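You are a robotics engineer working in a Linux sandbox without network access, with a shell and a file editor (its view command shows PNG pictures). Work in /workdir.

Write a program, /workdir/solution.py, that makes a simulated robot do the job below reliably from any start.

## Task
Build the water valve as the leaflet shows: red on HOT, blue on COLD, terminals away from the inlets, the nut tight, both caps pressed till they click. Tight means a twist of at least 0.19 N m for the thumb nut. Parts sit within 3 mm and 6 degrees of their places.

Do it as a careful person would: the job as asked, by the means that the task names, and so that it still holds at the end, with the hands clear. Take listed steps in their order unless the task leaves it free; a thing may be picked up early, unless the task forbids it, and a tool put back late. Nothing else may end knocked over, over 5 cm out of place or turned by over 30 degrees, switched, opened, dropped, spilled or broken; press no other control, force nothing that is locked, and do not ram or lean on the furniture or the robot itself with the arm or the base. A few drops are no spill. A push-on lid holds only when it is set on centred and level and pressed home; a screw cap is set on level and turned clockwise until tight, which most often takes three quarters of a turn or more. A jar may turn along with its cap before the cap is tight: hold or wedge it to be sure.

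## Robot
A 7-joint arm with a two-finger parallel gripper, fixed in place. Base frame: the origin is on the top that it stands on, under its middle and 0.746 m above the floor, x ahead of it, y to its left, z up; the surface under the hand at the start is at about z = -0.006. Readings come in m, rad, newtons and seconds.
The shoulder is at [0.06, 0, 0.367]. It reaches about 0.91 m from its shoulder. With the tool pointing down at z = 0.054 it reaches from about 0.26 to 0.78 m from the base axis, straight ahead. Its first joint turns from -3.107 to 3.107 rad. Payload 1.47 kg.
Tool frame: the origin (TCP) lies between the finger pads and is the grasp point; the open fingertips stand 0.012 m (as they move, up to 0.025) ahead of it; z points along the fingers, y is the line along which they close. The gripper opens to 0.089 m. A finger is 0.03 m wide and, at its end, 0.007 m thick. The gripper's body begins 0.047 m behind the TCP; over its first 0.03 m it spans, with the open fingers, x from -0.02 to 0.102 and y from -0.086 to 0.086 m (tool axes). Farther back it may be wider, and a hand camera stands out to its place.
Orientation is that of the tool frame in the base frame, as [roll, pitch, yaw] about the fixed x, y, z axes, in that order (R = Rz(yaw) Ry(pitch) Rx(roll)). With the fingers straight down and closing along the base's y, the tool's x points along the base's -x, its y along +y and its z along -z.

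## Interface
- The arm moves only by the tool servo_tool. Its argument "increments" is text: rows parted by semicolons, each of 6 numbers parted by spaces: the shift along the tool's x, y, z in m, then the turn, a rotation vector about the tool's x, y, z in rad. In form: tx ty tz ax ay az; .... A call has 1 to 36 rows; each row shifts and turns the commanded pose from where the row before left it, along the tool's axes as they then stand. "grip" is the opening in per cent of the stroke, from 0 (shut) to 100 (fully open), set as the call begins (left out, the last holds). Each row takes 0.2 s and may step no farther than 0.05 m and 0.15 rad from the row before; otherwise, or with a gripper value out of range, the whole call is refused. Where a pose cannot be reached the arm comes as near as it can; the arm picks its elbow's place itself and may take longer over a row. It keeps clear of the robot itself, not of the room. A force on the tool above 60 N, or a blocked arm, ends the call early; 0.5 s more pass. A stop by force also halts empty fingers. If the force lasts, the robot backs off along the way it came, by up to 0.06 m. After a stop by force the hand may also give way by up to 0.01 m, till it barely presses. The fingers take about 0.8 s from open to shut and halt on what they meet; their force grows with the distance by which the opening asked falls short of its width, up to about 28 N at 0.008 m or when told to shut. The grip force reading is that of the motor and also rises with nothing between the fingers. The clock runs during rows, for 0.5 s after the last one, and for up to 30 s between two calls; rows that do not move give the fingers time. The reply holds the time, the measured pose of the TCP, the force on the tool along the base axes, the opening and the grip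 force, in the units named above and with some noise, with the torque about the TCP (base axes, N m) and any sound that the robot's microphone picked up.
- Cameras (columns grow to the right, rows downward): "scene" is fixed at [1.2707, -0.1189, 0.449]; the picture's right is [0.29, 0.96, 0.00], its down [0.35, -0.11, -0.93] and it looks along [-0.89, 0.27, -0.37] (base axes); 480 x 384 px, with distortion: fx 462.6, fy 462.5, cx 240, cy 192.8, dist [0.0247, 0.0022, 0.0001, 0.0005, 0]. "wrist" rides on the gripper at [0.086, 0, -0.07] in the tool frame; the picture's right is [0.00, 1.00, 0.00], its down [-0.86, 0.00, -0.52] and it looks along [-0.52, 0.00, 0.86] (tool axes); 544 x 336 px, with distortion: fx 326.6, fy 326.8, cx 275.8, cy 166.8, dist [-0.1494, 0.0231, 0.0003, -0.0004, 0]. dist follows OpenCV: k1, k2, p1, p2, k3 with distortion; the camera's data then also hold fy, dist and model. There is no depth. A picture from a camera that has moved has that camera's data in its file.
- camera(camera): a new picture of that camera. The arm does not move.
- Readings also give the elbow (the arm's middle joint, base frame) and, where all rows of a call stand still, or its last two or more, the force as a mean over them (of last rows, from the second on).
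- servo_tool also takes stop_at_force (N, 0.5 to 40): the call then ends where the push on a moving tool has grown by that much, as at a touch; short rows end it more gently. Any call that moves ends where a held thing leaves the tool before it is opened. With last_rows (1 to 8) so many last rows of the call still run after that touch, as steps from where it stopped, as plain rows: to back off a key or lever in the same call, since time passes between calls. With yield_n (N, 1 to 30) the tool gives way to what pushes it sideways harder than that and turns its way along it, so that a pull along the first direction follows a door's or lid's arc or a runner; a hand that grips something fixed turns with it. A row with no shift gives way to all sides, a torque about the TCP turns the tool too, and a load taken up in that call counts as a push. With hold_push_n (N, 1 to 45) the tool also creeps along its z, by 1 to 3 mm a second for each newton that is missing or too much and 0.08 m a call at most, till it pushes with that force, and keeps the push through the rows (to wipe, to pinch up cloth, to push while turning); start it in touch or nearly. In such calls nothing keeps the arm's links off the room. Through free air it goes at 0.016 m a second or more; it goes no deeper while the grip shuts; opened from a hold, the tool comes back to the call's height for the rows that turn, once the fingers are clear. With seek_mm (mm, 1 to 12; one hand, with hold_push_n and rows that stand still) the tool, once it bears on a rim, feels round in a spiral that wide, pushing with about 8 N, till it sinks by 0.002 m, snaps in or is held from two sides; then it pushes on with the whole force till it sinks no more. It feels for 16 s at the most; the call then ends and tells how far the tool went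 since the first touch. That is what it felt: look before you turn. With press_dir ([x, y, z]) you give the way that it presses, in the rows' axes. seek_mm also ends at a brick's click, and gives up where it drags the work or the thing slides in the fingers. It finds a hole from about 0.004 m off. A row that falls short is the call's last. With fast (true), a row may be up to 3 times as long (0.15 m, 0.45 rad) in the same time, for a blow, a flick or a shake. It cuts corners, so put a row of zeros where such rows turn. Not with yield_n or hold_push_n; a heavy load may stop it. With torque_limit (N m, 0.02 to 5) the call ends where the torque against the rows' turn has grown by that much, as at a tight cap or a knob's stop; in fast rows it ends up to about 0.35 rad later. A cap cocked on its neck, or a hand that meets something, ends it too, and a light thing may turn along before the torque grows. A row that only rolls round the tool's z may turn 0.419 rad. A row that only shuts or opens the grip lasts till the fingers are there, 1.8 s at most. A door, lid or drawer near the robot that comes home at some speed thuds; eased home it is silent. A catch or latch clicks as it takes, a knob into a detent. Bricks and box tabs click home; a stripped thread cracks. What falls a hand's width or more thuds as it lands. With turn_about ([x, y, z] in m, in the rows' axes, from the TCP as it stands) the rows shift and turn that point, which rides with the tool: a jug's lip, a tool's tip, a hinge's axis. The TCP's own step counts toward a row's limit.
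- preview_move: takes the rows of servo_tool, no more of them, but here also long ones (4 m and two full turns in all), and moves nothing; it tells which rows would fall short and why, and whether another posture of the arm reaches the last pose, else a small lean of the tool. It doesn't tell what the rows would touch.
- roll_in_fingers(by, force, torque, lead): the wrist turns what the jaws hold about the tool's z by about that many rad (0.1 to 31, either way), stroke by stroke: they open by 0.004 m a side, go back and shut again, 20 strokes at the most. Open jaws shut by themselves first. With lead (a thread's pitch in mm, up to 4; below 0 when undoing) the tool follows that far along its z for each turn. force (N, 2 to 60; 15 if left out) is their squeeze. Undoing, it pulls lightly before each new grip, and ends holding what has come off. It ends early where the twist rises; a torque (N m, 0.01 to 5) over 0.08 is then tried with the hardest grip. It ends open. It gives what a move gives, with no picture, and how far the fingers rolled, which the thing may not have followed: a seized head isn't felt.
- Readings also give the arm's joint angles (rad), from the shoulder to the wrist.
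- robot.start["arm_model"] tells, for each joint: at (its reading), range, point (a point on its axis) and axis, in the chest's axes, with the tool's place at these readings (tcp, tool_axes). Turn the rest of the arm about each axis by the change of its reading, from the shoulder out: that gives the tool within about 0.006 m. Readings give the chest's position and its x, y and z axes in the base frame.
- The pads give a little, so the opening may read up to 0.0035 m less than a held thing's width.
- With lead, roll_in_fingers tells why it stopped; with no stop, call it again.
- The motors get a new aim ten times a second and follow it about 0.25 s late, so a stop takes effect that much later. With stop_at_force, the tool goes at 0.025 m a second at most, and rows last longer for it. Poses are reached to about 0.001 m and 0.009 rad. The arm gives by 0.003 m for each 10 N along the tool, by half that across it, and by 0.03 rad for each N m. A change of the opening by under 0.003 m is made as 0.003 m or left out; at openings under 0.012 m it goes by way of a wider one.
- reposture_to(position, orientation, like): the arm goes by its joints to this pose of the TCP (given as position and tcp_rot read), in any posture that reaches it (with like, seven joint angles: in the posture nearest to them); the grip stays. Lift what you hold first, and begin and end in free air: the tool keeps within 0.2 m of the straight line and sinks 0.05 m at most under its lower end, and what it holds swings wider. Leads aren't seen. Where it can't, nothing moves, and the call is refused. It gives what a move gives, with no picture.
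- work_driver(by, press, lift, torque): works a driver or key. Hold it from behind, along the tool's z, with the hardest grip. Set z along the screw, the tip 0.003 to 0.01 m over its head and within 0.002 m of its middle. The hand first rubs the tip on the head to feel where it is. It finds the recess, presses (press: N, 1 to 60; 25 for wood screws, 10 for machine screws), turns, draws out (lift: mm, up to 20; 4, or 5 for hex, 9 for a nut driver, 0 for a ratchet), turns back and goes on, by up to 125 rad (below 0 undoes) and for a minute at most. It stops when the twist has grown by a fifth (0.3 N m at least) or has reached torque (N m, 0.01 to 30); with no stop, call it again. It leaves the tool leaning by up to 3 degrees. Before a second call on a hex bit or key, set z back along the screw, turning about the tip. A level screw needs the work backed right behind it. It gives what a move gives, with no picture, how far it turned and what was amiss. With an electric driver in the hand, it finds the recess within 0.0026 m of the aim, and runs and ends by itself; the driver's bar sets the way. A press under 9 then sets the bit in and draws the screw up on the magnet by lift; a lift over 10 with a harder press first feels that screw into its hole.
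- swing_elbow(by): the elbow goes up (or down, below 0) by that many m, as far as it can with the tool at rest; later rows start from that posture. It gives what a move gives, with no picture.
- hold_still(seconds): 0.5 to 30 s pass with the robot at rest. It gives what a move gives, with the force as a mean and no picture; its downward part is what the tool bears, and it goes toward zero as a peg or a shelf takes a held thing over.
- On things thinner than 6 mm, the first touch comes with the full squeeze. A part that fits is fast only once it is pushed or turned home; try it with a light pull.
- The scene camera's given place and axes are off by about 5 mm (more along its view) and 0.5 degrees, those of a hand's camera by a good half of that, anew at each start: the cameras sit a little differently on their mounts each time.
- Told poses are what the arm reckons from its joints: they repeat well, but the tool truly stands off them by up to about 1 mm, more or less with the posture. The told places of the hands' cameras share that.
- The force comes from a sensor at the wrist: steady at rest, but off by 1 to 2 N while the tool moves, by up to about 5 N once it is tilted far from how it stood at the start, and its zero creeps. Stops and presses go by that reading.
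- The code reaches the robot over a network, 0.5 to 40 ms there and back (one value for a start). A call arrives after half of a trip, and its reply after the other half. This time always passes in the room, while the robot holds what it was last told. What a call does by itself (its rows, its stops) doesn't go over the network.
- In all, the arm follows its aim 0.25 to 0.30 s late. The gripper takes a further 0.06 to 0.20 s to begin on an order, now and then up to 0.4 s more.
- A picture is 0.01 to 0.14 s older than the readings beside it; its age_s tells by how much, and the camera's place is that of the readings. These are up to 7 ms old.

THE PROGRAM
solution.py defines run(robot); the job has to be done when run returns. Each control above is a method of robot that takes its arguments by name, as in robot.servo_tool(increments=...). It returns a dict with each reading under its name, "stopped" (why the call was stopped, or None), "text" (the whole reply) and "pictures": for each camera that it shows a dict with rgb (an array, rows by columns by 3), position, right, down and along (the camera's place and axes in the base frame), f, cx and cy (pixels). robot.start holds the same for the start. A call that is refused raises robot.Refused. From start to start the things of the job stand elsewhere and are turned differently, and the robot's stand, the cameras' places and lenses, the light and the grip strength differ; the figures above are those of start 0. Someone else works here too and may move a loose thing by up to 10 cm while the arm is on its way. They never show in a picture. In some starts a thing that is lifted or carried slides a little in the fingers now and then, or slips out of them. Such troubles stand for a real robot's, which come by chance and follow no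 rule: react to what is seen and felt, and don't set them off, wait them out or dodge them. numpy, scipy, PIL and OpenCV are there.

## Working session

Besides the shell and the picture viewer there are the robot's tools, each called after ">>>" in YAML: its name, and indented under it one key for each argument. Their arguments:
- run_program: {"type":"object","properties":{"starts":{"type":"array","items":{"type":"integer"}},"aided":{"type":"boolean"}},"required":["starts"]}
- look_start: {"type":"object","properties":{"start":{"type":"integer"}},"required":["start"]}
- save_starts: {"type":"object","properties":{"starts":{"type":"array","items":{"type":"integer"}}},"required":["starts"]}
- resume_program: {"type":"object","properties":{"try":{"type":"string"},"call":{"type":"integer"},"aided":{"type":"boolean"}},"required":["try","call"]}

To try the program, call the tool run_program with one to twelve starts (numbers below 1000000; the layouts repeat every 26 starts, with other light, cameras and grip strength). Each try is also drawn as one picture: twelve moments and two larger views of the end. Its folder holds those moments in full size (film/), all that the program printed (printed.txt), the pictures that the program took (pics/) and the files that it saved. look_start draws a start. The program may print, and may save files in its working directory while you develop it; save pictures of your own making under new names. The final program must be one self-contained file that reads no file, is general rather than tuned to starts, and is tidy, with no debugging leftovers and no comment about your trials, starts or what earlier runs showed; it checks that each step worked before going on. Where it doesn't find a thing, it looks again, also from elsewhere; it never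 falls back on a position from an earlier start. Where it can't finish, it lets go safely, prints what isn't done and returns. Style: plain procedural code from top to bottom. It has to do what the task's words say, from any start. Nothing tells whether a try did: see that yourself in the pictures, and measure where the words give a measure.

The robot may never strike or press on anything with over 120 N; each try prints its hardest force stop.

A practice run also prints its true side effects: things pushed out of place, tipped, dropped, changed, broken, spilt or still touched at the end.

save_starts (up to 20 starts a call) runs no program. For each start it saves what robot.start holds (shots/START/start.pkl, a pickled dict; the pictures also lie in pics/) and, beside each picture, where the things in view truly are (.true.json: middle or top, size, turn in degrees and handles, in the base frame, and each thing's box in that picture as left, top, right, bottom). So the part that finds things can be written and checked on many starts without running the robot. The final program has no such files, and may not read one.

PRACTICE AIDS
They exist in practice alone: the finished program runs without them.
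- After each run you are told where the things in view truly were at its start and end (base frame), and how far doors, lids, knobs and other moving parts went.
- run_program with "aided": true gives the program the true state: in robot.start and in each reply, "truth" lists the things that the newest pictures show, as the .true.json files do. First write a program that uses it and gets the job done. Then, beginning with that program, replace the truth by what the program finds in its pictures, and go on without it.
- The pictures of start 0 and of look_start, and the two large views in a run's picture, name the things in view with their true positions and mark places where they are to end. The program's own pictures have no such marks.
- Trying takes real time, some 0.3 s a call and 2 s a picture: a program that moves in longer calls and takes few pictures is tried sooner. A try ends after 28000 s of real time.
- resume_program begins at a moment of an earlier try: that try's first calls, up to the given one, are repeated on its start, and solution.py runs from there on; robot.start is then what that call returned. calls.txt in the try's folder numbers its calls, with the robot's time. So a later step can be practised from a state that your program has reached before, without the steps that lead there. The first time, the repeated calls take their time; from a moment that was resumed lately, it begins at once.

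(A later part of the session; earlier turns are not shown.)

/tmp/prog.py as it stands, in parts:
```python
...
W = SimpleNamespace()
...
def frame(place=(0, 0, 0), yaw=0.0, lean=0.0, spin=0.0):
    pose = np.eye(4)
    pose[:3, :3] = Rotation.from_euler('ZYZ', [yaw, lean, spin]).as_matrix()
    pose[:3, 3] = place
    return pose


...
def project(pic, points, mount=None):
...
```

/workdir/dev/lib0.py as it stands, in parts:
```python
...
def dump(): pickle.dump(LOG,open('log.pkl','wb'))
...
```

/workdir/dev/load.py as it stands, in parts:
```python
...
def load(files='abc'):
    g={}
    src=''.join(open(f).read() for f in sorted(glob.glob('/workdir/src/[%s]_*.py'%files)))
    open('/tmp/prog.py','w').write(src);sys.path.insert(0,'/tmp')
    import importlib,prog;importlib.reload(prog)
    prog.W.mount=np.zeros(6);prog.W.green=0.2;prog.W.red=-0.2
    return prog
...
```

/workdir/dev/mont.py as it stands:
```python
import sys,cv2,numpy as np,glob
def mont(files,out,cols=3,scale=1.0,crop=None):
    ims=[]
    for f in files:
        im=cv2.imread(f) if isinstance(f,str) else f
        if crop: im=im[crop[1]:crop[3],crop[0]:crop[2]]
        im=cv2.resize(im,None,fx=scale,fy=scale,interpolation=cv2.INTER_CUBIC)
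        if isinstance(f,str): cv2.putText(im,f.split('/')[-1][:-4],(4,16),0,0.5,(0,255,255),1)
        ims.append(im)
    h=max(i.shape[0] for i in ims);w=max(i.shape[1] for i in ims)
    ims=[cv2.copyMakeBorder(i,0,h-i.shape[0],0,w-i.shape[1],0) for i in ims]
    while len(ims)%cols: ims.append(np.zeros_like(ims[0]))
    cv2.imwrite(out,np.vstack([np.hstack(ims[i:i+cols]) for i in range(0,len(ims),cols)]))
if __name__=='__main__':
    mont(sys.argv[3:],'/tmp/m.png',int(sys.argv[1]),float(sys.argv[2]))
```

```bash
cd /workdir; grep -v -E "^  (there|line up|in|top|roll|press|seek)" runs/016_start1/dev.txt | cut -c1-190
```

```text
#4 valve 0.63
#28 leaflet 0.77 [ 25. 185.] 0.2
#59 measured [486.6 162.9  -7. ] -0.039 mount [  2.    3.1  -4.4   3.9  10.2 -10.7] rise 5.2 [0.49, 0.68, 0.57, 0.71, 0.6, 0.7, 0.71, 0.6, 0.5]
#59 leaflet 0.81 [ 25. 185.] 0.18
#69 locate diaphragm [474. 265.] 0.8 [(array([475.2, 263.8,  -7. ]), np.float64(1.0), 0.85, 0.38), (array([474.8, 266.5,  10. ]), np.float64(-1.0), 0.44, -0.41)]
#69 grasp 0.5 polar [487.     3.71  26.65  -0.04   0.  ] grip [ 5.   0.  33.3] yaw -2.62 [13.2 26.2] None 56
#75   there 0.85
#78   there 0.82
#79   held [ 5.14 -0.   34.05] [ 5.05 -0.15 33.73] [ 5.05 -0.02 33.73] [-0. -0.] 12.7
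#81 SETBACK0 it slipped out of the fingers
#90 locate diaphragm [471. 261.] 1.0 [(array([466.5, 235.2,  -7. ]), np.float64(1.0), 0.37, -0.33), (array([467.4, 244.7,   5.3]), np.float64(-0.4), 0.7, 0.29)]
#90 grasp 14.2 polar [471.05   3.67  18.65   1.05   0.  ] grip [ 7.66  0.36 13.56] yaw -0.1 [23.91 36.91] 0.0 64
#96   there 0.66
#99   there 0.56
#100   held [ 7.55  0.15 13.17] [ 7.63  0.33 12.72] [ 7.63  0.38 12.72] [0. 0.] 22.8
#101 set down [ 545. -100.   -7.] [495.2    2.94  18.06   0.26   0.  ]
#103 SETBACK it slipped out of the fingers
#112 locate diaphragm [545. -99.] 1.0 []
#122 locate diaphragm [352. 123.] 0.75 [(array([352. , 124.3,  -7. ]), np.float64(1.0), 0.84, 0.34), (array([354.6, 123.3,  10. ]), np.float64(-1.0), 0.43, -0.4)]
#122 grasp 0.5 polar [312.58   3.55  27.5   -0.05   0.  ] grip [ 5.    0.   33.29] yaw -2.79 [13.15 26.15] None 72
#128   there 0.88
#131   there 0.79
#132   held [ 4.65 -0.05 33.38] [ 4.51 -0.08 33.72] [ 4.51  0.01 33.72] [-0. -0.] 12.7
#137   line up [425.67   3.53  62.73  -0.08   0.  ] valve [ 0.05 -0.12  0.88] servo [-0.13  0.07  0.53] sag [ 0.71  0.69  0.37  0.19  0.08  0.02 -0.01  0.06]
#139   in [ 0.42  0.39 -0.85] [-0.3, -0.3, 0.5] None
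#143   top [-0.09 -0.03 -0.1 ]
#144 DONE diaphragm
#153 locate diaphragm [648. 162.] 0.44 [(array([647.8, 161.3,  -7. ]), np.float64(1.0), 0.35, -0.07), (array([644.2, 165.2,  10. ]), np.float64(-1.0), 0.37, -0.05)]
#163 locate diaphragm [680. -37.] 0.74 [(array([682. , -44.3,  -7. ]), np.float64(1.0), 0.36, -0.31), (array([678.5, -36.4,   5.3]), np.float64(-0.4), 0.67, 0.31)]
#163 grasp 8.1 polar [624.94   3.06  22.32  -1.25   0.3 ] grip [-11.87  -0.    21.14] yaw -3.14 [24. 37.] -1 0
#169   there 0.8
#172   there 0.64
#173   held [-11.69  -0.02  21.77] [-11.72  -0.05  21.75] [-11.72   0.02  21.75] [-0.01 -0.01] 23.5
#174 set down [ 545. -100.   -7.] [495.2    2.94  21.79   0.    -1.  ]
#193 locate diaphragm [ 557. -103.] 1.0 [(array([ 555.4, -103.6,   -7. ]), np.float64(1.0), 0.84, 0.3), (array([ 555.9, -106.4,   10. ]), np.float64(-1.0), 0.44, -0.4)]
#193 grasp 0.5 polar [511.2    2.94  27.17   0.03   0.  ] grip [-5.   -0.   33.29] yaw 2.97 [13.15 26.15] None 57
#199   there 0.75
#202   there 0.69
#203   held [-5.01  0.06 32.34] [-5.09 -0.14 32.32] [-5.09  0.01 32.32] [-0. -0.] 12.7
#208 DROP diaphragm
#218 locate diaphragm [ 561. -105.] 1.0 [(array([551. , -89.8,  -7. ]), np.float64(1.0), 0.83, 0.32), (array([553.3, -89. ,  10. ]), np.float64(-1.0), 0.42, -0.41)]
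#218 grasp 0.5 polar [504.19   2.96  26.44   0.01   0.  ] grip [-5.    0.   33.29] yaw 2.97 [13.15 26.15] None 0
#224   there 0.74
#227   there 0.69
#228   held [-4.91 -0.15 33.96] [-5.03 -0.25 33.62] [-5.03  0.02 33.62] [-0. -0.] 12.7
#233   line up [488.51   3.48  62.61  -0.03   0.  ] valve [ 0.44 -0.15  0.51] servo [0.2  0.01 0.11] sag [ 0.42  0.62  0.62  0.32  0.27  0.04  0.03 -0.02]
#235   in [ 0.35 -0.27  5.87] [-0.4, 0.0, 0.4] None
#236   seek [-0.95 -1.17 -0.43] [-0.1, 0.4, 0.8] stopped in row 3: it sank and bears again, or is held from two sides; the commanded pose is now the measured one None
#240   top [0.76 0.32 0.  ]
#241 DONE diaphragm
#250 locate plunger [448.  -6.] 0.66 [(array([447.5,  -6.3,  -7. ]), np.float64(1.0), 0.67, 0.67)]
#250 grasp 0.5 polar [382.44   3.13  35.27   0.02   0.  ] grip [ 5.   -0.   41.14] yaw 3.14 [ 8. 21.] None 0
#256   there 0.68
#259   there 0.7
#260   held [ 4.69 -0.18 41.07] [ 4.62 -0.25 41.5 ] [ 4.62 -0.04 41.5 ] [-0. -0.] 7.9
#265 DROP plunger
#275 locate plunger [442.  -6.] 1.0 [(array([465.4,   4.4,  -3. ]), np.float64(0.0), 0.37, 0.37)]
#285 locate plunger [364. -82.] 0.55 [(array([363.9, -87.2,  -7. ]), np.float64(1.0), 0.49, -0.27), (array([364. , -64.9,  -3. ]), np.float64(0.0), 0.34, -0.42)]
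#295 locate plunger [267.  12.] 0.59 [(array([267.6,  12.3,  -7. ]), np.float64(1.0), 0.53, 0.53)]
#295 grasp 0.8 polar [209.5    3.22  35.57  -1.65   0.  ] grip [ 5.   -0.   41.14] yaw 1.57 [ 8. 21.] None 0
#301   there 0.65
#304   there 0.58
#305   held [ 4.7   0.37 40.97] [ 4.73  0.45 41.04] [ 4.73  0.04 41.04] [-0. -0.] 7.9
#310   line up [425.38   3.53  73.04  -0.08   0.  ] valve [ 0.33 -0.1   0.63] servo [0.09 0.36 0.04] sag [0.55 0.9  0.85 0.12 0.15 0.08 0.17 0.28]
#312   in [0.18 0.29 0.58] [0.0, -0.2, 0.0] None
#316   top [ 0.71  0.27 -0.3 ]
#317 DONE plunger
#326 locate plunger [449. 208.] 0.48 [(array([485.4, 204.1,  -7. ]), np.float64(1.0), 0.4, -0.0), (array([484.4, 209.8,  -3. ]), np.float64(0.0), 0.29, -0.12)]
#336 locate plunger [466.   6.] 0.47 [(array([503. ,  15.8,  -3. ]), np.float64(0.0), 0.32, 0.32)]
#346 locate plunger [473. 218.] 0.49 [(array([489.3, 204. ,  -7. ]), np.float64(1.0), 0.34, 0.34), (array([479.9, 216.5,  -3. ]), np.float64(0.0), 0.32, 0.32)]
#356 locate plunger [417.  80.] 0.49 []
#366 locate plunger [485. 205.] 0.57 [(array([485.8, 203.9,  -7. ]), np.float64(1.0), 0.36, 0.04), (array([477.5, 227.7,  -3. ]), np.float64(0.0), 0.26, 0.26)]
#376 locate plunger [402. 123.] 0.49 []
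#386 locate plunger [365. -73.] 0.51 [(array([364.2, -86.9,  -7. ]), np.float64(1.0), 0.48, -0.25), (array([ 356. , -111.3,   -3. ]), np.float64(0.0), 0.32, -0.41), (array([ 336.6, -102.7,  
#396 locate plunger [467.   3.] 0.56 [(array([469.2,   4.9,  -3. ]), np.float64(0.0), 0.35, 0.35)]
#406 locate plunger [488. 204.] 0.53 [(array([484.8, 203.8,  -7. ]), np.float64(1.0), 0.39, 0.05)]
#416 locate plunger [417.  80.] 0.49 []
#426 locate plunger [485. 205.] 0.56 [(array([488.2, 203.6,  -7. ]), np.float64(1.0), 0.34, 0.02)]
#436 locate plunger [402. 122.] 0.51 []
#446 locate plunger [366. -74.] 0.55 [(array([364.2, -86. ,  -7. ]), np.float64(1.0), 0.45, -0.29), (array([ 356.7, -111.3,   -3. ]), np.float64(0.0), 0.34, -0.4), (array([380.7, -76.4,  -3.
#459 locate plunger [313. 310.] 0.47 [(array([312.8, 322. ,  -7. ]), np.float64(1.0), 0.36, -0.04)]
#469 locate plunger [556. 260.] 0.44 [(array([570.9, 241.5,  -7. ]), np.float64(1.0), 0.38, -0.39), (array([577.5, 229.9,  -7. ]), np.float64(1.0), 0.34, -0.43), (array([555. , 243.1,  -3. ]
#479 locate plunger [703. 105.] 0.47 [(array([736.7, 105.9,  -3. ]), np.float64(0.0), 0.34, 0.34)]
#479 FAILED plunger it was not found
#491 locate guide tube [204. 362.] 0.81 [(array([205.3, 363.2,  -7. ]), np.float64(1.0), 0.8, 0.31)]
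#491 grasp 0.0 polar [391.34   4.33  52.26   0.03   0.  ] grip [ 0.   -0.   56.79] yaw -1.92 [13.15 26.15] None 38
#498   there 0.7
#501   there 0.69
#502   held [ 0.68  0.81 56.63] [ 0.64  0.78 57.56] [ 0.64  0.24 57.56] [-0. -0.] 13.2
#507 DROP guide tube
#517 locate guide tube [223. 355.] 1.0 []
#528 locate guide tube [580. 239.] 0.77 [(array([579.3, 239.2,  -7. ]), np.float64(1.0), 0.79, 0.3)]
#528 grasp 0.0 polar [571.82   3.57  50.33  -0.08   0.  ] grip [ 0.   -0.   56.79] yaw -2.79 [13.15 26.15] None 211
#534   there 0.71
#537   there 0.64
#538   held [ 0.13  0.43 56.76] [ 0.16  0.37 56.5 ] [ 0.16  0.15 56.5 ] [-0. -0.] 13.2
#539 set down [565. -80.  -7.] [511.3    2.98  49.55   0.     0.  ]
#547 DONE guide tube
#556 locate guide tube [566. -80.] 1.0 [(array([565.1, -80. ,  -7. ]), np.float64(1.0), 0.79, 0.33)]
#556 grasp 0.0 polar [511.58   2.98  50.95  -0.02   0.  ] grip [ 0.   -0.   56.79] yaw 2.97 [13.15 26.15] None 36
#562   there 0.55
#565   there 0.6
#566   held [-0.02  0.43 56.85] [ 0.12  0.44 57.09] [ 0.12 -0.15 57.09] [-0. -0.] 13.2
#571 DROP guide tube
#581 locate guide tube [565. -80.] 1.0 []
#593 locate guide tube [184. 402.] 0.75 [(array([184.4, 402.5,  -7. ]), np.float64(1.0), 0.79, 0.28)]
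#593 grasp 0.0 polar [421.34   4.41  51.31  -0.05   0.  ] grip [ 0.   -0.   56.79] yaw -1.92 [13.15 26.15] None 2
#599   there 0.7
#602   there 0.72
#603   held [-0.06 -0.51 57.38] [-0.18 -0.75 58.19] [-0.18 -0.15 58.19] [-0. -0.] 13.2
#604 set down [ 525. -110.   -7.] [477.83   2.91  51.25   0.     0.  ]
#614 DONE guide tube
#623 locate red solenoid [395.  34.] 0.78 [(array([395.7,  32.8,  -7. ]), np.float64(1.0), 0.76, 0.15), (array([384.6,  32.7,   9.1]), np.float64(0.0), 0.47, -0.29)]
#623 grasp 3.0 polar [331.46   3.22  29.66   0.89   0.  ] grip [ 9.    0.   36.55] yaw -2.09 [32. 45.] None 26
#629   there 0.69
#632   there 0.73
#634   held [ 9.23  0.09 36.42] [ 9.18  0.54 36.3 ] [ 9.  -0.6 36.3] [-0.01 -0.01] 31.9
#639 DROP red solenoid
#649 locate red solenoid [390.  25.] 1.0 []
#659 locate red solenoid [363. -52.] 0.67 [(array([376.1, -47.2,  -7. ]), np.float64(1.0), 0.38, -0.21), (array([363.3, -51.9,   9.1]), np.float64(0.0), 0.6, 0.0)]
#659 grasp 4.2 polar [335.39   2.98  22.83   0.38   0.45] grip [-18.71  -7.53  22.57] yaw -0.35 [46.94 59.94] -1 9
#665   there 0.61
#668   there 0.59
#669   held [-19.44  -7.43  25.13] [-19.32  -7.49  25.88] [-19.32  -7.69  25.88] [0. 0.] 40.1
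#670 set down [540. -30.  -7.] [480.94   3.08  25.25   0.    -1.  ]
#689 locate red solenoid [553. -23.] 1.0 [(array([551.9, -26.2,  -7. ]), np.float64(1.0), 0.66, 0.07), (array([541.4, -29.9,   9.1]), np.float64(0.0), 0.48, -0.19), (array([566.2, -20.9,   9
#689 grasp 3.1 polar [491.92   3.11  29.71  -1.51   0.  ] grip [ 9.    0.   36.55] yaw -2.09 [32. 45.] None 202
#695   there 0.5
#698   there 0.44
#700   held [ 9.04  0.03 36.85] [ 8.89 -0.46 36.09] [ 8.89 -0.2  36.09] [-0.03 -0.04] 31.2
#701 set down [540. -30.  -7.] [480.94   3.08  29.14   0.     0.  ]
#709 DONE red solenoid
#718 locate blue solenoid [738.  59.] 0.6 [(array([737.1,  58.9,  -7. ]), np.float64(1.0), 0.7, 0.14), (array([725.9,  57.1,   9.1]), np.float64(0.0), 0.45, -0.25)]
#718 grasp 3.2 polar [682.85   3.22  30.37  -1.19   0.  ] grip [-9.   -0.   36.55] yaw 2.09 [32. 45.] None 67
#724   there 0.67
#727   there 0.68
#729   held [-8.99 -0.06 35.85] [-8.98 -0.54 35.7 ] [-8.69  0.1  35.7 ] [ 0.01 -0.01] 31.9
#734 DROP blue solenoid
#744 locate blue solenoid [658.  45.] 1.0 []
#754 locate blue solenoid [766. -36.] 0.36 [(array([755.4, -39.3,  -7. ]), np.float64(1.0), 0.71, 0.15), (array([743.8, -44.2,   9.1]), np.float64(0.0), 0.43, -0.28)]
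#754 grasp 7.8 polar [695.51   3.09  29.49  -1.37   0.  ] grip [ 5.   -0.   36.55] yaw -1.92 [31.88 44.88] 0.0 112
#760   there 0.66
#763   there 0.6
#765   held [ 4.76  0.11 36.58] [ 4.77 -0.35 36.47] [ 5.03  0.05 36.47] [-0.01 -0.02] 31.2
#766 set down [445. -45.  -7.] [387.62   3.03  29.52   0.     0.  ]
#783 locate blue solenoid [450. -46.] 1.0 [(array([448.7, -45.8,  -7. ]), np.float64(1.0), 0.69, 0.12), (array([447.7, -57.2,   9.1]), np.float64(0.0), 0.44, -0.24), (array([441.4, -35.2,   
#783 grasp 3.2 polar [385.22   3.01  29.7    0.82   0.  ] grip [ 9.   -0.   36.55] yaw -1.05 [32. 45.] None 158
#789   there 0.6
#792   there 0.6
#794   held [ 9.08 -0.09 37.55] [ 9.23 -0.12 37.86] [ 9.44 -0.13 37.86] [0.01 0.01] 31.9
#795 set down [445. -45.  -7.] [387.62   3.03  30.87   0.     0.  ]
#803 DONE blue solenoid
#812 locate yoke plate [672. 147.] 0.75 [(array([672.3, 146.1,   5. ]), np.float64(1.0), 0.65, 0.19), (array([669.5, 145.4,  -7. ]), np.float64(1.0), 0.46, -0.19)]
#812 grasp 3.6 polar [657.8    3.34  25.08  -0.73   0.  ] grip [-38.5   -0.    19.78] yaw -0.0 [26. 39.] None 59
#818   there 0.86
#821   there 0.85
#823   held [-38.62  -0.21  20.45] [-38.41  -0.42  19.93] [-38.86   0.03  19.93] [0.   0.01] 25.9
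#828 DROP yoke plate
#838 locate yoke plate [649. 116.] 1.0 [(array([645.9, 113.4,   5. ]), np.float64(1.0), 0.49, -0.18), (array([644.1, 114.6,  -7. ]), np.float64(1.0), 0.67, 0.18)]
#838 grasp 0.6 polar [595.31   3.34  17.88   0.51   0.  ] grip [ 0.   -0.   22.32] yaw 3.14 [26. 39.] None 211
#844   there 0.86
#847   there 0.84
#849   held [-0.08  0.15 22.75] [ 0.14 -0.24 24.18] [ 0.22  0.09 24.18] [-0.  0.] 25.9
#850 set down [ 595. -150.   -7.] [555.63   2.87  17.19  -1.57   0.  ]
#858 DONE yoke plate
#867 locate thumb nut [640. 214.] 0.91 [(array([640.9, 213.9,  -7. ]), np.float64(1.0), 0.88, 0.23), (array([632.2, 211.1,  -1.5]), np.float64(0.6), 0.65, -0.23)]
#867 grasp 0.0 polar [619.25   3.49  25.03  -0.     0.  ] grip [ 0.    0.   30.82] yaw -2.79 [24.71 37.71] None 304
#873   there 0.89
#876   there 0.9
#877   held [ 0.25  0.06 30.29] [ 0.32  0.03 30.76] [ 0.32  0.01 30.76] [-0. -0.] 24.7
#882 DROP thumb nut
#890 locate thumb nut [623. 207.] 1.0 [(array([629.1, 222.2,  -7. ]), np.float64(1.0), 0.47, -0.15), (array([621.8, 217.7,   5.4]), np.float64(0.0), 0.62, 0.15)]
#890 grasp 3.6 polar [626.32   3.52  23.05   0.19   0.3 ] grip [-18.37  -0.    23.  ] yaw 3.14 [24.8 37.8] -1 316
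#896   there 0.84
#899   there 0.77
#900   held [-18.54  -0.28  22.9 ] [-18.39  -0.4   23.42] [-18.39   0.14  23.42] [0. 0.] 24.7
#901 set down [ 510. -170.   -7.] [481.04   2.78  23.     0.    -1.  ]
#920 locate thumb nut [ 520. -174.] 1.0 [(array([ 521. , -173.8,   -7. ]), np.float64(1.0), 0.88, 0.2), (array([ 520.6, -174.4,   10. ]), np.float64(-1.0), 0.68, -0.2)]
#920 grasp 0.0 polar [492.69   2.78  23.85   0.01   0.  ] grip [ 0.    0.   30.82] yaw 2.79 [24.71 37.71] None 2749
#926   there 0.84
#929   there 0.88
#930   held [-0.37  0.02 29.78] [ 0.15 -0.26 28.84] [ 0.15 -0.02 28.84] [-0. -0.] 24.7
#931 set down [ 505. -175.   -7.] [478.17   2.77  21.87   0.     0.  ]
#939 DONE thumb nut
#948 locate inlet screen [358. -88.] 0.74 [(array([357. , -87.3,  -7. ]), np.float64(1.0), 0.74, 0.04), (array([357. , -87.2,  12. ]), np.float64(-1.0), 0.7, -0.04)]
#948 grasp 0.3 polar [309.57   2.86  29.01  -0.06   0.  ] grip [ 0.    0.   35.96] yaw 2.79 [18.73 31.73] None 256
#954   there 0.69
#957   there 0.48
#958   held [-0.61  0.1  35.86] [-0.81  0.08 36.14] [-0.81 -0.06 36.14] [-0. -0.] 18.5
#963 DROP inlet screen
#973 locate inlet screen [376. -93.] 1.0 []
#983 locate inlet screen [174. 151.] 0.56 [(array([173.5, 152.6,  -7. ]), np.float64(1.0), 0.61, 0.06), (array([173.5, 152.6,  12. ]), np.float64(-1.0), 0.55, -0.06)]
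#983 grasp 7.9 polar [192.78   4.06  29.08  -0.92   0.15] grip [ 1.64  0.   35.84] yaw 3.14 [18.8 31.8] 0.15 58
#989   there 0.63
#992   there 0.46
#993   held [ 0.88 -0.25 35.87] [ 0.62 -0.41 35.22] [ 0.62  0.01 35.22] [-0. -0.] 18.5
#994 set down [ 425. -140.   -7.] [390.93   2.78  27.93   0.     0.15]
#1013 locate inlet screen [ 421. -139.] 1.0 [(array([ 420.4, -138.8,   -7. ]), np.float64(1.0), 0.73, 0.06), (array([ 420.5, -138.8,   12. ]), np.float64(-1.0), 0.67, -0.06)]
#1013 grasp 0.3 polar [386.38   2.77  30.41   0.02   0.  ] grip [ 0.    0.   35.96] yaw 2.79 [18.73 31.73] None 1356
#1019   there 0.71
#1022   there 0.51
#1023   held [-0.26  0.22 36.65] [-0.65 -0.02 37.58] [-0.65 -0.02 37.58] [-0. -0.] 18.0
#1024 set down [ 430. -130.   -7.] [392.17   2.8   30.6    0.     0.  ]
#1032 DONE inlet screen
#1041 locate inlet screen [ 430. -130.] 1.0 [(array([ 430.3, -130. ,   -7. ]), np.float64(1.0), 0.72, 0.04), (array([ 430.3, -130. ,   12. ]), np.float64(-1.0), 0.69, -0.04)]
#1041 grasp 0.3 polar [392.32   2.8   30.05  -0.01   0.  ] grip [ 0.    0.   35.96] yaw 2.79 [18.73 31.73] None 981
#1047   there 0.69
#1050   there 0.44
#1051   held [-0.02  0.15 35.51] [-0.32 -0.02 36.12] [-0.32  0.02 36.12] [-0. -0.] 18.0
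#1056 DROP inlet screen
#1066 locate inlet screen [ 430. -130.] 1.0 []
#1076 locate inlet screen [ 485. -153.] 0.57 [(array([ 483.6, -154.2,   -7. ]), np.float64(1.0), 0.56, 0.0), (array([ 509.3, -176.5,   -7. ]), np.float64(1.0), 0.32, 0.04), (array([ 479.3, -
#1076 grasp 0.3 polar [451.4    2.79  30.87  -0.17   0.  ] grip [-0.   -0.   35.96] yaw 2.62 [18.8 31.8] None 2485
#1082   there 0.35
#1085   there 0.18
#1085 SETBACK it is no longer where it was seen
#1095 locate inlet screen [ 484. -154.] 0.5 [(array([ 484.4, -154.1,   -7. ]), np.float64(1.0), 0.55, 0.0), (array([ 509.3, -176.8,   -7. ]), np.float64(1.0), 0.32, 0.03), (array([ 479.4, -1
#1095 grasp 0.4 polar [452.19   2.79  31.22  -0.7    0.  ] grip [ 0.    0.   35.96] yaw 2.09 [18.8 31.8] None 2538
#1101   there 0.47
#1104   there 0.29
#1106 SETBACK the fingers shut to 0 mm
#1116 locate inlet screen [685. -89.] 0.48 [(array([687.7, -91.6,  -7. ]), np.float64(1.0), 0.42, 0.02), (array([656.2, -87.3,  -7. ]), np.float64(1.0), 0.38, -0.13), (array([649.9, -96.8,  
#1116 grasp 6.9 polar [595.98   3.04  22.08   1.59   0.3 ] grip [-26.    -0.    28.76] yaw 3.14 [18.8 31.8] -1 583
#1122   there 0.3
#1124 SETBACK the fingers met something on the way down
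#1135 locate inlet screen [650. -96.] 0.51 [(array([688.8, -98.9,  -7. ]), np.float64(1.0), 0.4, 0.03), (array([ 659.2, -102.9,   -7. ]), np.float64(1.0), 0.34, -0.13), (array([649. , -94.8,
#1135 grasp 7.1 polar [607.7    2.93  22.18  -1.21   0.3 ] grip [-26.    -0.    28.64] yaw -3.14 [18.8 31.8] -1 575
#1141   there 0.23
#1144   there 0.08
#1144 SETBACK it is no longer where it was seen
#1155 locate inlet screen [649. -95.] 0.47 [(array([690.5, -78.2,  -7. ]), np.float64(1.0), 0.39, 0.05), (array([663. , -63.7,  -7. ]), np.float64(1.0), 0.31, -0.18), (array([662.1, -52.4,  
#1165 locate inlet screen [ 485. -154.] 0.43 [(array([ 495.1, -147.4,   -7. ]), np.float64(1.0), 0.59, 0.03), (array([ 508.9, -177.4,   -7. ]), np.float64(1.0), 0.32, 0.05), (array([ 490.9, 
#1165 grasp 0.9 polar [459.42   2.81  29.11   2.25   0.  ] grip [ 0.    0.   35.96] yaw -1.22 [18.73 31.73] None 2223
#1171   there 0.27
#1174   there 0.33
#1175   held [ 0.34 -0.43 35.95] [ 0.65 -0.02 36.57] [ 0.65 -0.02 36.57] [-0. -0.] 17.5
#1176 set down [ 430. -140.   -7.] [395.6    2.78  29.58   0.     0.  ]
#1184 DONE inlet screen
#1193 locate red cap [733. -74.] 0.92 [(array([733.5, -75. ,  -7. ]), np.float64(1.0), 0.93, 0.23), (array([733.5, -75. ,  18.6]), np.float64(-1.0), 0.7, -0.23)]
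#1193 grasp 0.3 polar [677.73   3.03  26.1   -0.06   0.  ] grip [ 0.   -0.   32.55] yaw 2.97 [31.88 44.88] None 262
#1199   there 0.86
#1202   there 0.82
#1203   held [-0.11  0.12 33.05] [-0.12 -0.09 33.56] [-0.12 -0.03 33.56] [-0. -0.] 31.7
#1208 DROP red cap
#1218 locate red cap [656. -66.] 0.94 [(array([631.2, -81.7,  -7. ]), np.float64(1.0), 0.67, -0.15), (array([644.1, -83.9,   9. ]), np.float64(0.0), 0.82, 0.15)]
#1218 grasp 7.6 polar [565.21   3.    27.48   0.06  -0.8 ] grip [ 4.7  -0.   30.71] yaw -0.0 [32. 45.] 0.6 674
#1224   there 0.82
#1227   there 0.82
#1228   held [ 4.59  0.02 31.67] [ 4.38 -0.4  31.66] [ 4.38 -0.01 31.66] [-0. -0.] 31.7
#1229 set down [ 500. -175.   -7.] [473.52   2.76  24.31   0.     0.6 ]
#1247 locate red cap [ 487. -169.] 0.88 [(array([ 474.9, -141.4,   -7. ]), np.float64(1.0), 0.65, -0.15), (array([ 486.6, -149. ,    9. ]), np.float64(0.0), 0.8, 0.15)]
#1247 grasp 3.6 polar [426.17   2.82  21.66  -0.17  -0.8 ] grip [ 8.92 -0.   27.59] yaw -0.0 [32. 45.] 0.6 2467
#1253   there 0.83
#1256   there 0.82
#1257   held [ 8.49  0.02 27.6 ] [ 9.13 -0.48 27.18] [ 9.13 -0.04 27.18] [0. 0.] 31.7
#1258 set down [ 490. -140.   -7.] [452.22   2.83  23.26   0.     0.6 ]
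#1277 locate red cap [ 483. -138.] 0.88 [(array([ 480.3, -130.3,   -7. ]), np.float64(1.0), 0.92, 0.22), (array([ 480.3, -130.3,   18.6]), np.float64(-1.0), 0.69, -0.22)]
#1277 grasp 0.3 polar [440.03   2.84  25.27   0.3    0.  ] grip [ 0.   -0.   32.55] yaw 3.14 [32. 45.] None 1528
#1283   there 0.88
#1286   there 0.81
#1287   held [-0.13  0.21 32.78] [ 0.13  0.06 32.11] [ 0.13  0.03 32.11] [-0. -0.] 31.9
#1288 set down [ 490. -140.   -7.] [452.22   2.83  25.15   0.     0.  ]
#1296 DONE red cap
#1305 locate blue cap [794.  29.] 0.92 [(array([794.8,  28.5,  -7. ]), np.float64(1.0), 0.91, 0.22), (array([794.8,  28.5,  18.6]), np.float64(-1.0), 0.68, -0.22)]
#1305 grasp 7.5 polar [731.7    3.18  26.35  -0.04  -0.15] grip [-1.2  -0.   32.46] yaw 3.14 [32. 45.] -0.15 218
#1311   there 0.79
#1314   there 0.77
#1315   held [-0.95 -0.08 32.45] [-1.08 -0.43 33.03] [-1.08 -0.03 33.03] [-0. -0.] 31.9
#1316 set down [530. -90.  -7.] [478.54   2.95  25.85   0.    -0.15]
#1334 locate blue cap [535. -90.] 1.0 [(array([566. , -59.1,  -7. ]), np.float64(1.0), 0.64, -0.14)]
#1344 locate blue cap [560. -48.] 0.78 [(array([568.4, -60.8,  -7. ]), np.float64(1.0), 0.58, -0.19), (array([560.2, -48.5,   9. ]), np.float64(0.0), 0.77, 0.19)]
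#1344 grasp 3.5 polar [516.23   3.01  23.66  -0.96   0.45] grip [-16.14   0.    22.71] yaw 3.14 [32. 45.] -1 1204
#1350   there 0.82
#1353   there 0.78
#1354   held [-15.97   0.01  22.62] [-15.85  -0.27  22.61] [-15.85  -0.01  22.61] [-0. -0.] 31.9
#1355 set down [610. -90.  -7.] [557.31   2.98  20.45   0.    -1.  ]
#1374 locate blue cap [620. -92.] 1.0 [(array([623., -90.,  -7.]), np.float64(1.0), 0.81, -0.05), (array([623.1, -90.1,  18.6]), np.float64(-1.0), 0.86, 0.05)]
#1374 grasp 3.1 polar [576.72   2.99  23.31   0.67   0.45] grip [-5.57 -0.    6.94] yaw 2.62 [32. 45.] -1 1305
#1380   there 0.66
#1383   there 0.69
#1384   held [-5.78  0.08  7.02] [-5.78  0.13  6.84] [-5.78 -0.01  6.84] [0. 0.] 32.4
#1385 set down [610. -90.  -7.] [557.31   2.98  20.42   0.    -1.  ]
#1404 locate blue cap [613. -90.] 1.0 [(array([619.7, -99.6,  -7. ]), np.float64(1.0), 0.65, -0.11), (array([ 634.4, -104.2,    9. ]), np.float64(0.0), 0.76, 0.11)]
#1404 grasp 11.0 polar [563.19   2.96  28.41   0.01  -0.8 ] grip [ 1.48  0.   27.41] yaw 0.0 [32. 45.] 0.45 1253
#1410   there 0.77
#1413   there 0.79
#1414   held [ 1.16 -0.09 27.8 ] [ 0.43 -0.13 27.77] [ 0.43  0.09 27.77] [-0. -0.] 31.9
#1415 set down [610. -90.  -7.] [557.31   2.98  23.22   0.     0.45]
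#1434 locate blue cap [599. -89.] 1.0 [(array([602.7, -88.4,  -7. ]), np.float64(1.0), 0.78, -0.05), (array([602.8, -88.4,  18.6]), np.float64(-1.0), 0.84, 0.05)]
#1434 grasp 3.7 polar [551.44   2.97  23.2   -1.39   0.45] grip [-5.57  0.    6.94] yaw -1.57 [32. 45.] -1 1448
#1440   there 0.78
#1443   there 0.69
#1444   held [-5.9  -0.01  7.69] [-6.   -0.32  7.31] [-6.    0.01  7.31] [0. 0.] 32.4
#1445 set down [610. -90.  -7.] [557.31   2.98  20.87   0.    -1.  ]
#1464 locate blue cap [613. -90.] 1.0 [(array([622.6, -85.3,  -7. ]), np.float64(1.0), 0.68, -0.13), (array([637.7, -89.1,   9. ]), np.float64(0.0), 0.81, 0.13)]
#1464 grasp 7.0 polar [560.9    2.99  30.38   0.    -0.8 ] grip [ 2.7  -0.   30.71] yaw -0.0 [32. 45.] 0.6 1096
#1470   there 0.78
#1473   there 0.81
#1474   held [ 2.45 -0.18 31.02] [ 0.97 -0.32 31.42] [ 0.97  0.11 31.42] [-0. -0.] 32.4
#1475 set down [610. -90.  -7.] [557.31   2.98  22.21   0.26   0.6 ]
#1494 locate blue cap [594. -92.] 1.0 [(array([590.4, -90.7,  -7. ]), np.float64(1.0), 0.77, -0.01), (array([590.4, -91.2,  18.6]), np.float64(-1.0), 0.78, 0.01)]
#1494 grasp 3.1 polar [543.43   2.96  24.42  -0.87   0.45] grip [-5.57  0.    6.94] yaw -2.09 [32. 45.] -1 1566
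#1500   there 0.61
#1503   there 0.48
#1504   held [-5.65  0.24  7.38] [-5.8   0.1   7.26] [-5.8   0.    7.26] [0. 0.] 32.4
#1505 set down [610. -90.  -7.] [557.31   2.98  20.68   0.    -1.  ]
#1514 FAILED blue cap it could not be stood up
```

View /workdir/start0/pics/000_scene.png

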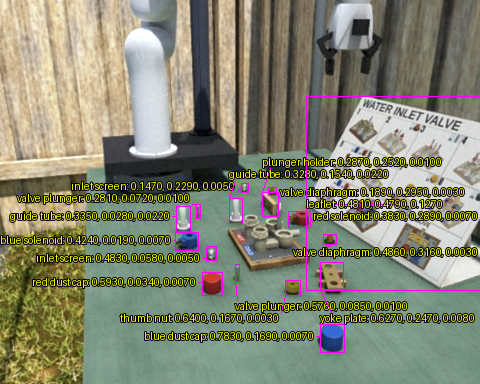

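```bash
cd /workdir; for d in runs/01[456]_*; do echo "== $d held: $(grep -c ' held ' $d/dev.txt)"; awk '/ held /{n++} /locate/{k=$3" "$4} /slipped/{print "   slip at", $1, "pick", n, k}' $d/dev.txt; done; cat runs/016_start7/printed.txt | tail -30 | cut -c1-200
```

```text
== runs/014_start0 held: 1
   slip at #82 pick 1 diaphragm [485.
== runs/014_start4 held: 2
== runs/014_start6 held: 5
== runs/014_start9 held: 0
== runs/015_start0 held: 20
== runs/015_start4 held: 19
== runs/015_start6 held: 4
   slip at #114 pick 2 diaphragm [361.
   slip at #177 pick 4 plunger [334.
== runs/015_start9 held: 4
   slip at #143 pick 4 diaphragm [
== runs/016_start1 held: 40
   slip at #81 pick 1 diaphragm [474.
   slip at #103 pick 2 diaphragm [471.
== runs/016_start10 held: 34
== runs/016_start11 held: 34
== runs/016_start2 held: 40
   slip at #783 pick 13 red solenoid
   slip at #808 pick 14 red solenoid
   slip at #912 pick 16 red solenoid
   slip at #1664 pick 31 red cap
== runs/016_start5 held: 42
== runs/016_start7 held: 34
diaphragm: the fingers met something on the way down; trying again
diaphragm: the fingers met something on the way down; trying again
diaphragm: the fingers met something on the way down; trying again
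diaphragm: the fingers met something on the way down; trying again
diaphragm: the fingers met something on the way down; trying again
FAILED plunger it was not found
FAILED yoke plate it was not found
FAILED inlet screen often
FAILED red cap often
FAILED blue cap often
The valve is built.
real 1793 cpu 187
```

```bash
cd /workdir/dev; python3 - <<'E'
import pickle,json
L,st=pickle.load(open('/workdir/runs/016_start1/log.pkl','rb'))
for n,name,k,q,stk,s in L:
    if n in (275,):
        for t in q['truth']: print(t)
print(json.load(open('/workdir/start0/pics/000_scene.json')))
E
ls /workdir/shots | head -30; ls /workdir/pics | head
```

```text
{'name': 'valve diaphragm', 'centre': [0.458, 0.164, 0.037], 'size': [0.024, 0.024, 0.017], 'yaw': 62.0, 'tilt': 0, 'foot_top_z': [0.029, 0.046]}
{'name': 'valve plunger', 'centre': [0.269, 0.013, 0.009], 'size': [0.008, 0.008, 0.032], 'yaw': -154.0, 'tilt': 0, 'foot_top_z': [-0.007, 0.025]}
{'name': 'guide tube', 'centre': [0.205, 0.363, 0.02], 'size': [0.032, 0.032, 0.055], 'yaw': -137.0, 'tilt': 0, 'foot_top_z': [-0.007, 0.048]}
{'name': 'red solenoid', 'centre': [0.397, 0.04, 0.006], 'size': [0.032, 0.047, 0.026], 'yaw': -7.0, 'tilt': 0, 'foot_top_z': [-0.007, 0.019]}
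{'name': 'inlet screen', 'centre': [0.173, 0.153, 0.004], 'size': [0.019, 0.019, 0.022], 'yaw': -20.0, 'tilt': 0, 'foot_top_z': [-0.007, 0.015]}
{'name': 'valve diaphragm', 'centre': [0.516, 0.161, 0.037], 'size': [0.024, 0.024, 0.017], 'yaw': -68.0, 'tilt': 0, 'foot_top_z': [0.029, 0.046]}
{'name': 'valve plunger', 'centre': [0.485, 0.009, -0.003], 'size': [0.008, 0.008, 0.032], 'yaw': 109.0, 'tilt': 90, 'foot_top_z': [-0.009, 0.002]}
{'name': 'guide tube', 'centre': [0.58, 0.239, 0.02], 'size': [0.032, 0.032, 0.055], 'yaw': -41.0, 'tilt': 0, 'foot_top_z': [-0.007, 0.048]}
{'name': 'blue solenoid', 'centre': [0.738, 0.066, 0.006], 'size': [0.032, 0.047, 0.026], 'yaw': -4.0, 'tilt': 0, 'foot_top_z': [-0.007, 0.019]}
{'name': 'inlet screen', 'centre': [0.358, -0.088, 0.004], 'size': [0.019, 0.019, 0.022], 'yaw': -97.0, 'tilt': 0, 'foot_top_z': [-0.007, 0.015]}
{'name': 'yoke plate', 'centre': [0.673, 0.146, 0.006], 'size': [0.088, 0.026, 0.003], 'yaw': -31.0, 'tilt': 0, 'foot_top_z': [0.005, 0.008]}
{'name': 'red dust cap', 'centre': [0.734, -0.075, 0.006], 'size': [0.032, 0.032, 0.026], 'yaw': -85.0, 'tilt': 0, 'foot_top_z': [-0.007, 0.019]}
{'name': 'blue dust cap', 'centre': [0.795, 0.029, 0.006], 'size': [0.032, 0.032, 0.026], 'yaw': 25.0, 'tilt': 0, 'foot_top_z': [-0.007, 0.019]}
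{'name': 'thumb nut', 'centre': [0.641, 0.214, 0.001], 'size': [0.025, 0.025, 0.017], 'yaw': 174.0, 'tilt': 0, 'foot_top_z': [-0.007, 0.01]}
{'name': 'plunger holder', 'centre': [0.304, 0.219, 0.0], 'size': [0.08, 0.032, 0.014], 'yaw': -3.0, 'tilt': 0, 'foot_top_z': [-0.007, 0.007]}
{'name': 'plate rest', 'centre': [0.673, 0.146, -0.001], 'size': [0.042, 0.048, 0.012], 'yaw': -31.0, 'tilt': 0, 'foot_top_z': [-0.007, 0.005]}
{'position': [1.2707, -0.1189, 0.449], 'right': [0.2938, 0.9559, 0.0], 'down': [0.3499, -0.1075, -0.9306], 'along': [-0.8895, 0.2734, -0.366], 'f': 462.6, 'cx': 240.0, 'cy': 192.8, 'fy': 462.5, 'dist': [0.0247, 0.0022, 0.0001, 0.0005, 0], 'model': 'radial', 'age_s': 0.091}
0
1
10
11
12
13
14
15
16
17
18
19
2
20
21
22
23
24
25
26
27
3
4
5
52
53
6
7
8
9
```

```bash
cd /workdir/dev; cat > fallen.py <<'E'
# index of every (run, call, truth item) with tilt, and crops
from load import *
import json
P=load('abcdefg')
out=[]
for d in sorted(glob.glob('/workdir/runs/'+sys.argv[1])):
    L,st=pickle.load(open(d+'/log.pkl','rb'))
    files=sorted(glob.glob(d+'/pics/*_wrist.png'),key=lambda f:int(f.split('/')[-1].split('_')[0]))
    files=files[len(files)-sum(1 for l in L if l[1]=='camera'):];i=0
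    P.W.mount=st['mount']
    for n,name,k,q,stk,s in L:
        if name!='camera': continue
        f=files[i];i+=1
        sh=q['shot'];told=P.frame(np.multiply(sh['position'],1000));told[:3,:3]=np.transpose([sh['right'],sh['down'],sh['along']])
        pic=P.SimpleNamespace(told=told,focal=np.array([sh['f'],sh['fy']]),centre=np.array([sh['cx'],sh['cy']]),dist=np.array(sh['dist']))
        for t in q.get('truth') or []:
            if 'centre' not in t: continue
            c=np.array(t['centre'])*1000;px=P.project(pic,c)
            out.append(dict(run=d.split('/')[-1],n=n,file=f,t=t,px=px,dist=np.linalg.norm(c-told[:3,3]),stk=stk,table=st['table']))
pickle.dump(out,open('/tmp/index.pkl','wb'));print(len(out))
E
python3 fallen.py '01[56]_*'
cat > crops.py <<'E'
import pickle,sys,numpy as np,cv2
from mont import mont
I=pickle.load(open('/tmp/index.pkl','rb'));name=sys.argv[1];R=float(sys.argv[2]);per=int(sys.argv[3]) if len(sys.argv)>3 else 1
G={}
for e in I:
    t=e['t']
    if name in t['name'] and t['tilt']>8 and 30<e['px'][0]<514 and 30<e['px'][1]<230:
        G.setdefault((e['run'],tuple(np.round(np.array(t['centre'])*100)),t['tilt']//5),[]).append(e)
ims=[]
for k,es in G.items():
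    es.sort(key=lambda e:e['dist'])
    for e in es[:per]:
        im=cv2.imread(e['file']);r=R*326/e['dist'];M=np.array([[100/r,0,100-100/r*e['px'][0]],[0,100/r,100-100/r*e['px'][1]]])
        c=cv2.warpAffine(im,M,(200,200),flags=cv2.INTER_CUBIC)
        cv2.putText(c,'%s #%d t%d d%d'%(e['run'][1:3]+'/'+e['run'][9:],e['n'],e['t']['tilt'],e['dist']),(2,12),0,0.42,(0,255,255),1);
        cv2.putText(c,'z%.0f'%(e['t']['centre'][2]*1000-e['table']),(2,195),0,0.42,(0,255,255),1);ims.append(c)
print(len(ims));mont(ims[:42],'/tmp/m.png',7)
E
python3 crops.py 'valve plunger' 26 3
```

```text
30090
35
```

View /tmp/m.png

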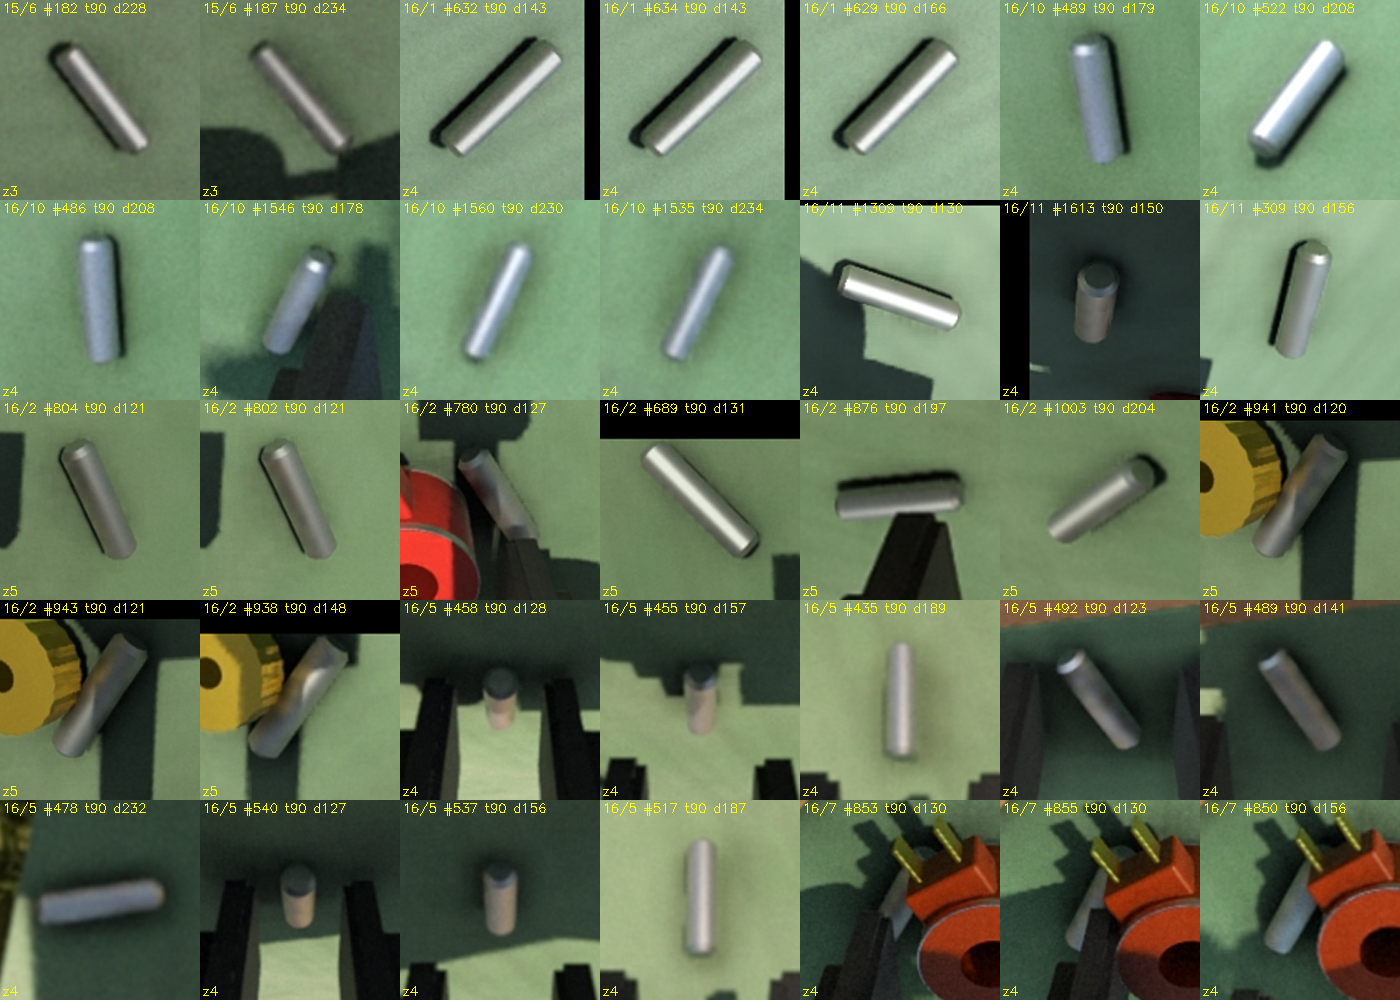

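```bash
cd /workdir/dev; python3 crops.py 'screen' 22 2
```

```text
20
```

View /tmp/m.png

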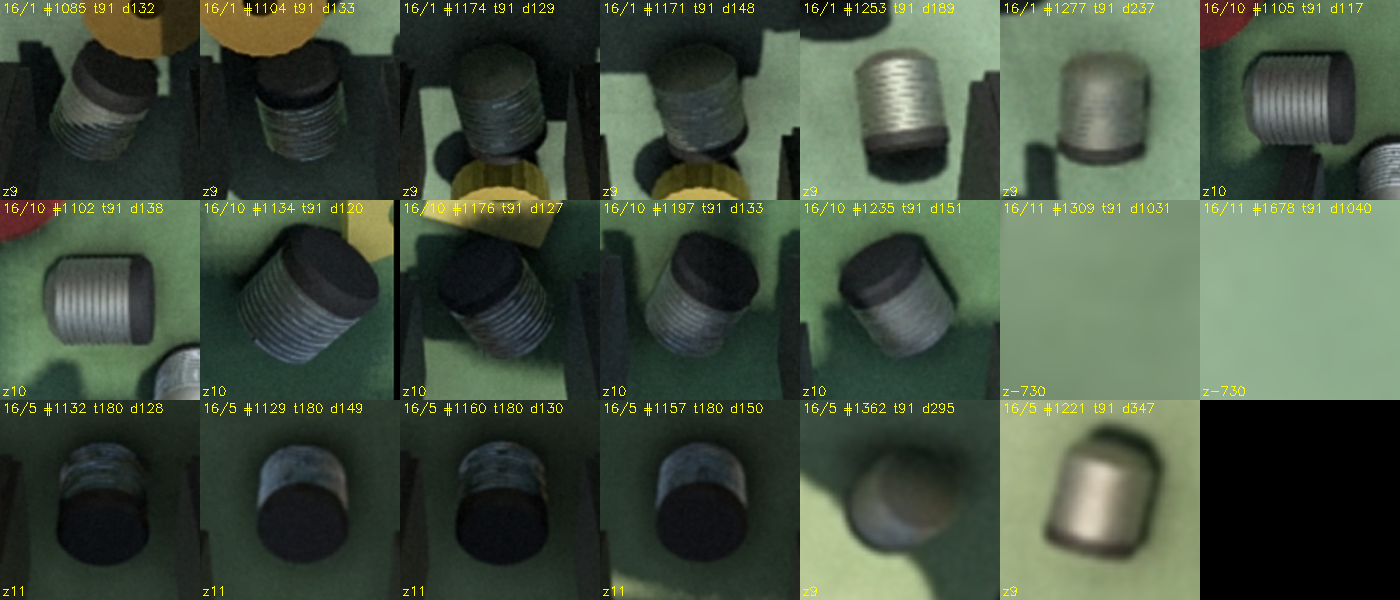

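```bash
cd /workdir/dev; python3 crops.py 'tube' 40 1; cp /tmp/m.png /tmp/a.png; python3 crops.py 'nut' 24 1; cp /tmp/m.png /tmp/b.png; python3 crops.py 'solenoid' 36 1; cp /tmp/m.png /tmp/c.png; python3 crops.py 'diaph' 22 1; cp /tmp/m.png /tmp/d.png;python3 crops.py 'yoke' 60 1; cp /tmp/m.png /tmp/e.png; python3 -c "
import cv2,numpy as np
im=np.vstack([cv2.imread('/tmp/%s.png'%c)[:400] for c in 'abcde']);cv2.imwrite('/tmp/m.png',cv2.resize(im,None,fx=.8,fy=.8,interpolation=cv2.INTER_AREA))"
```

```text
16
5
17
9
9
```

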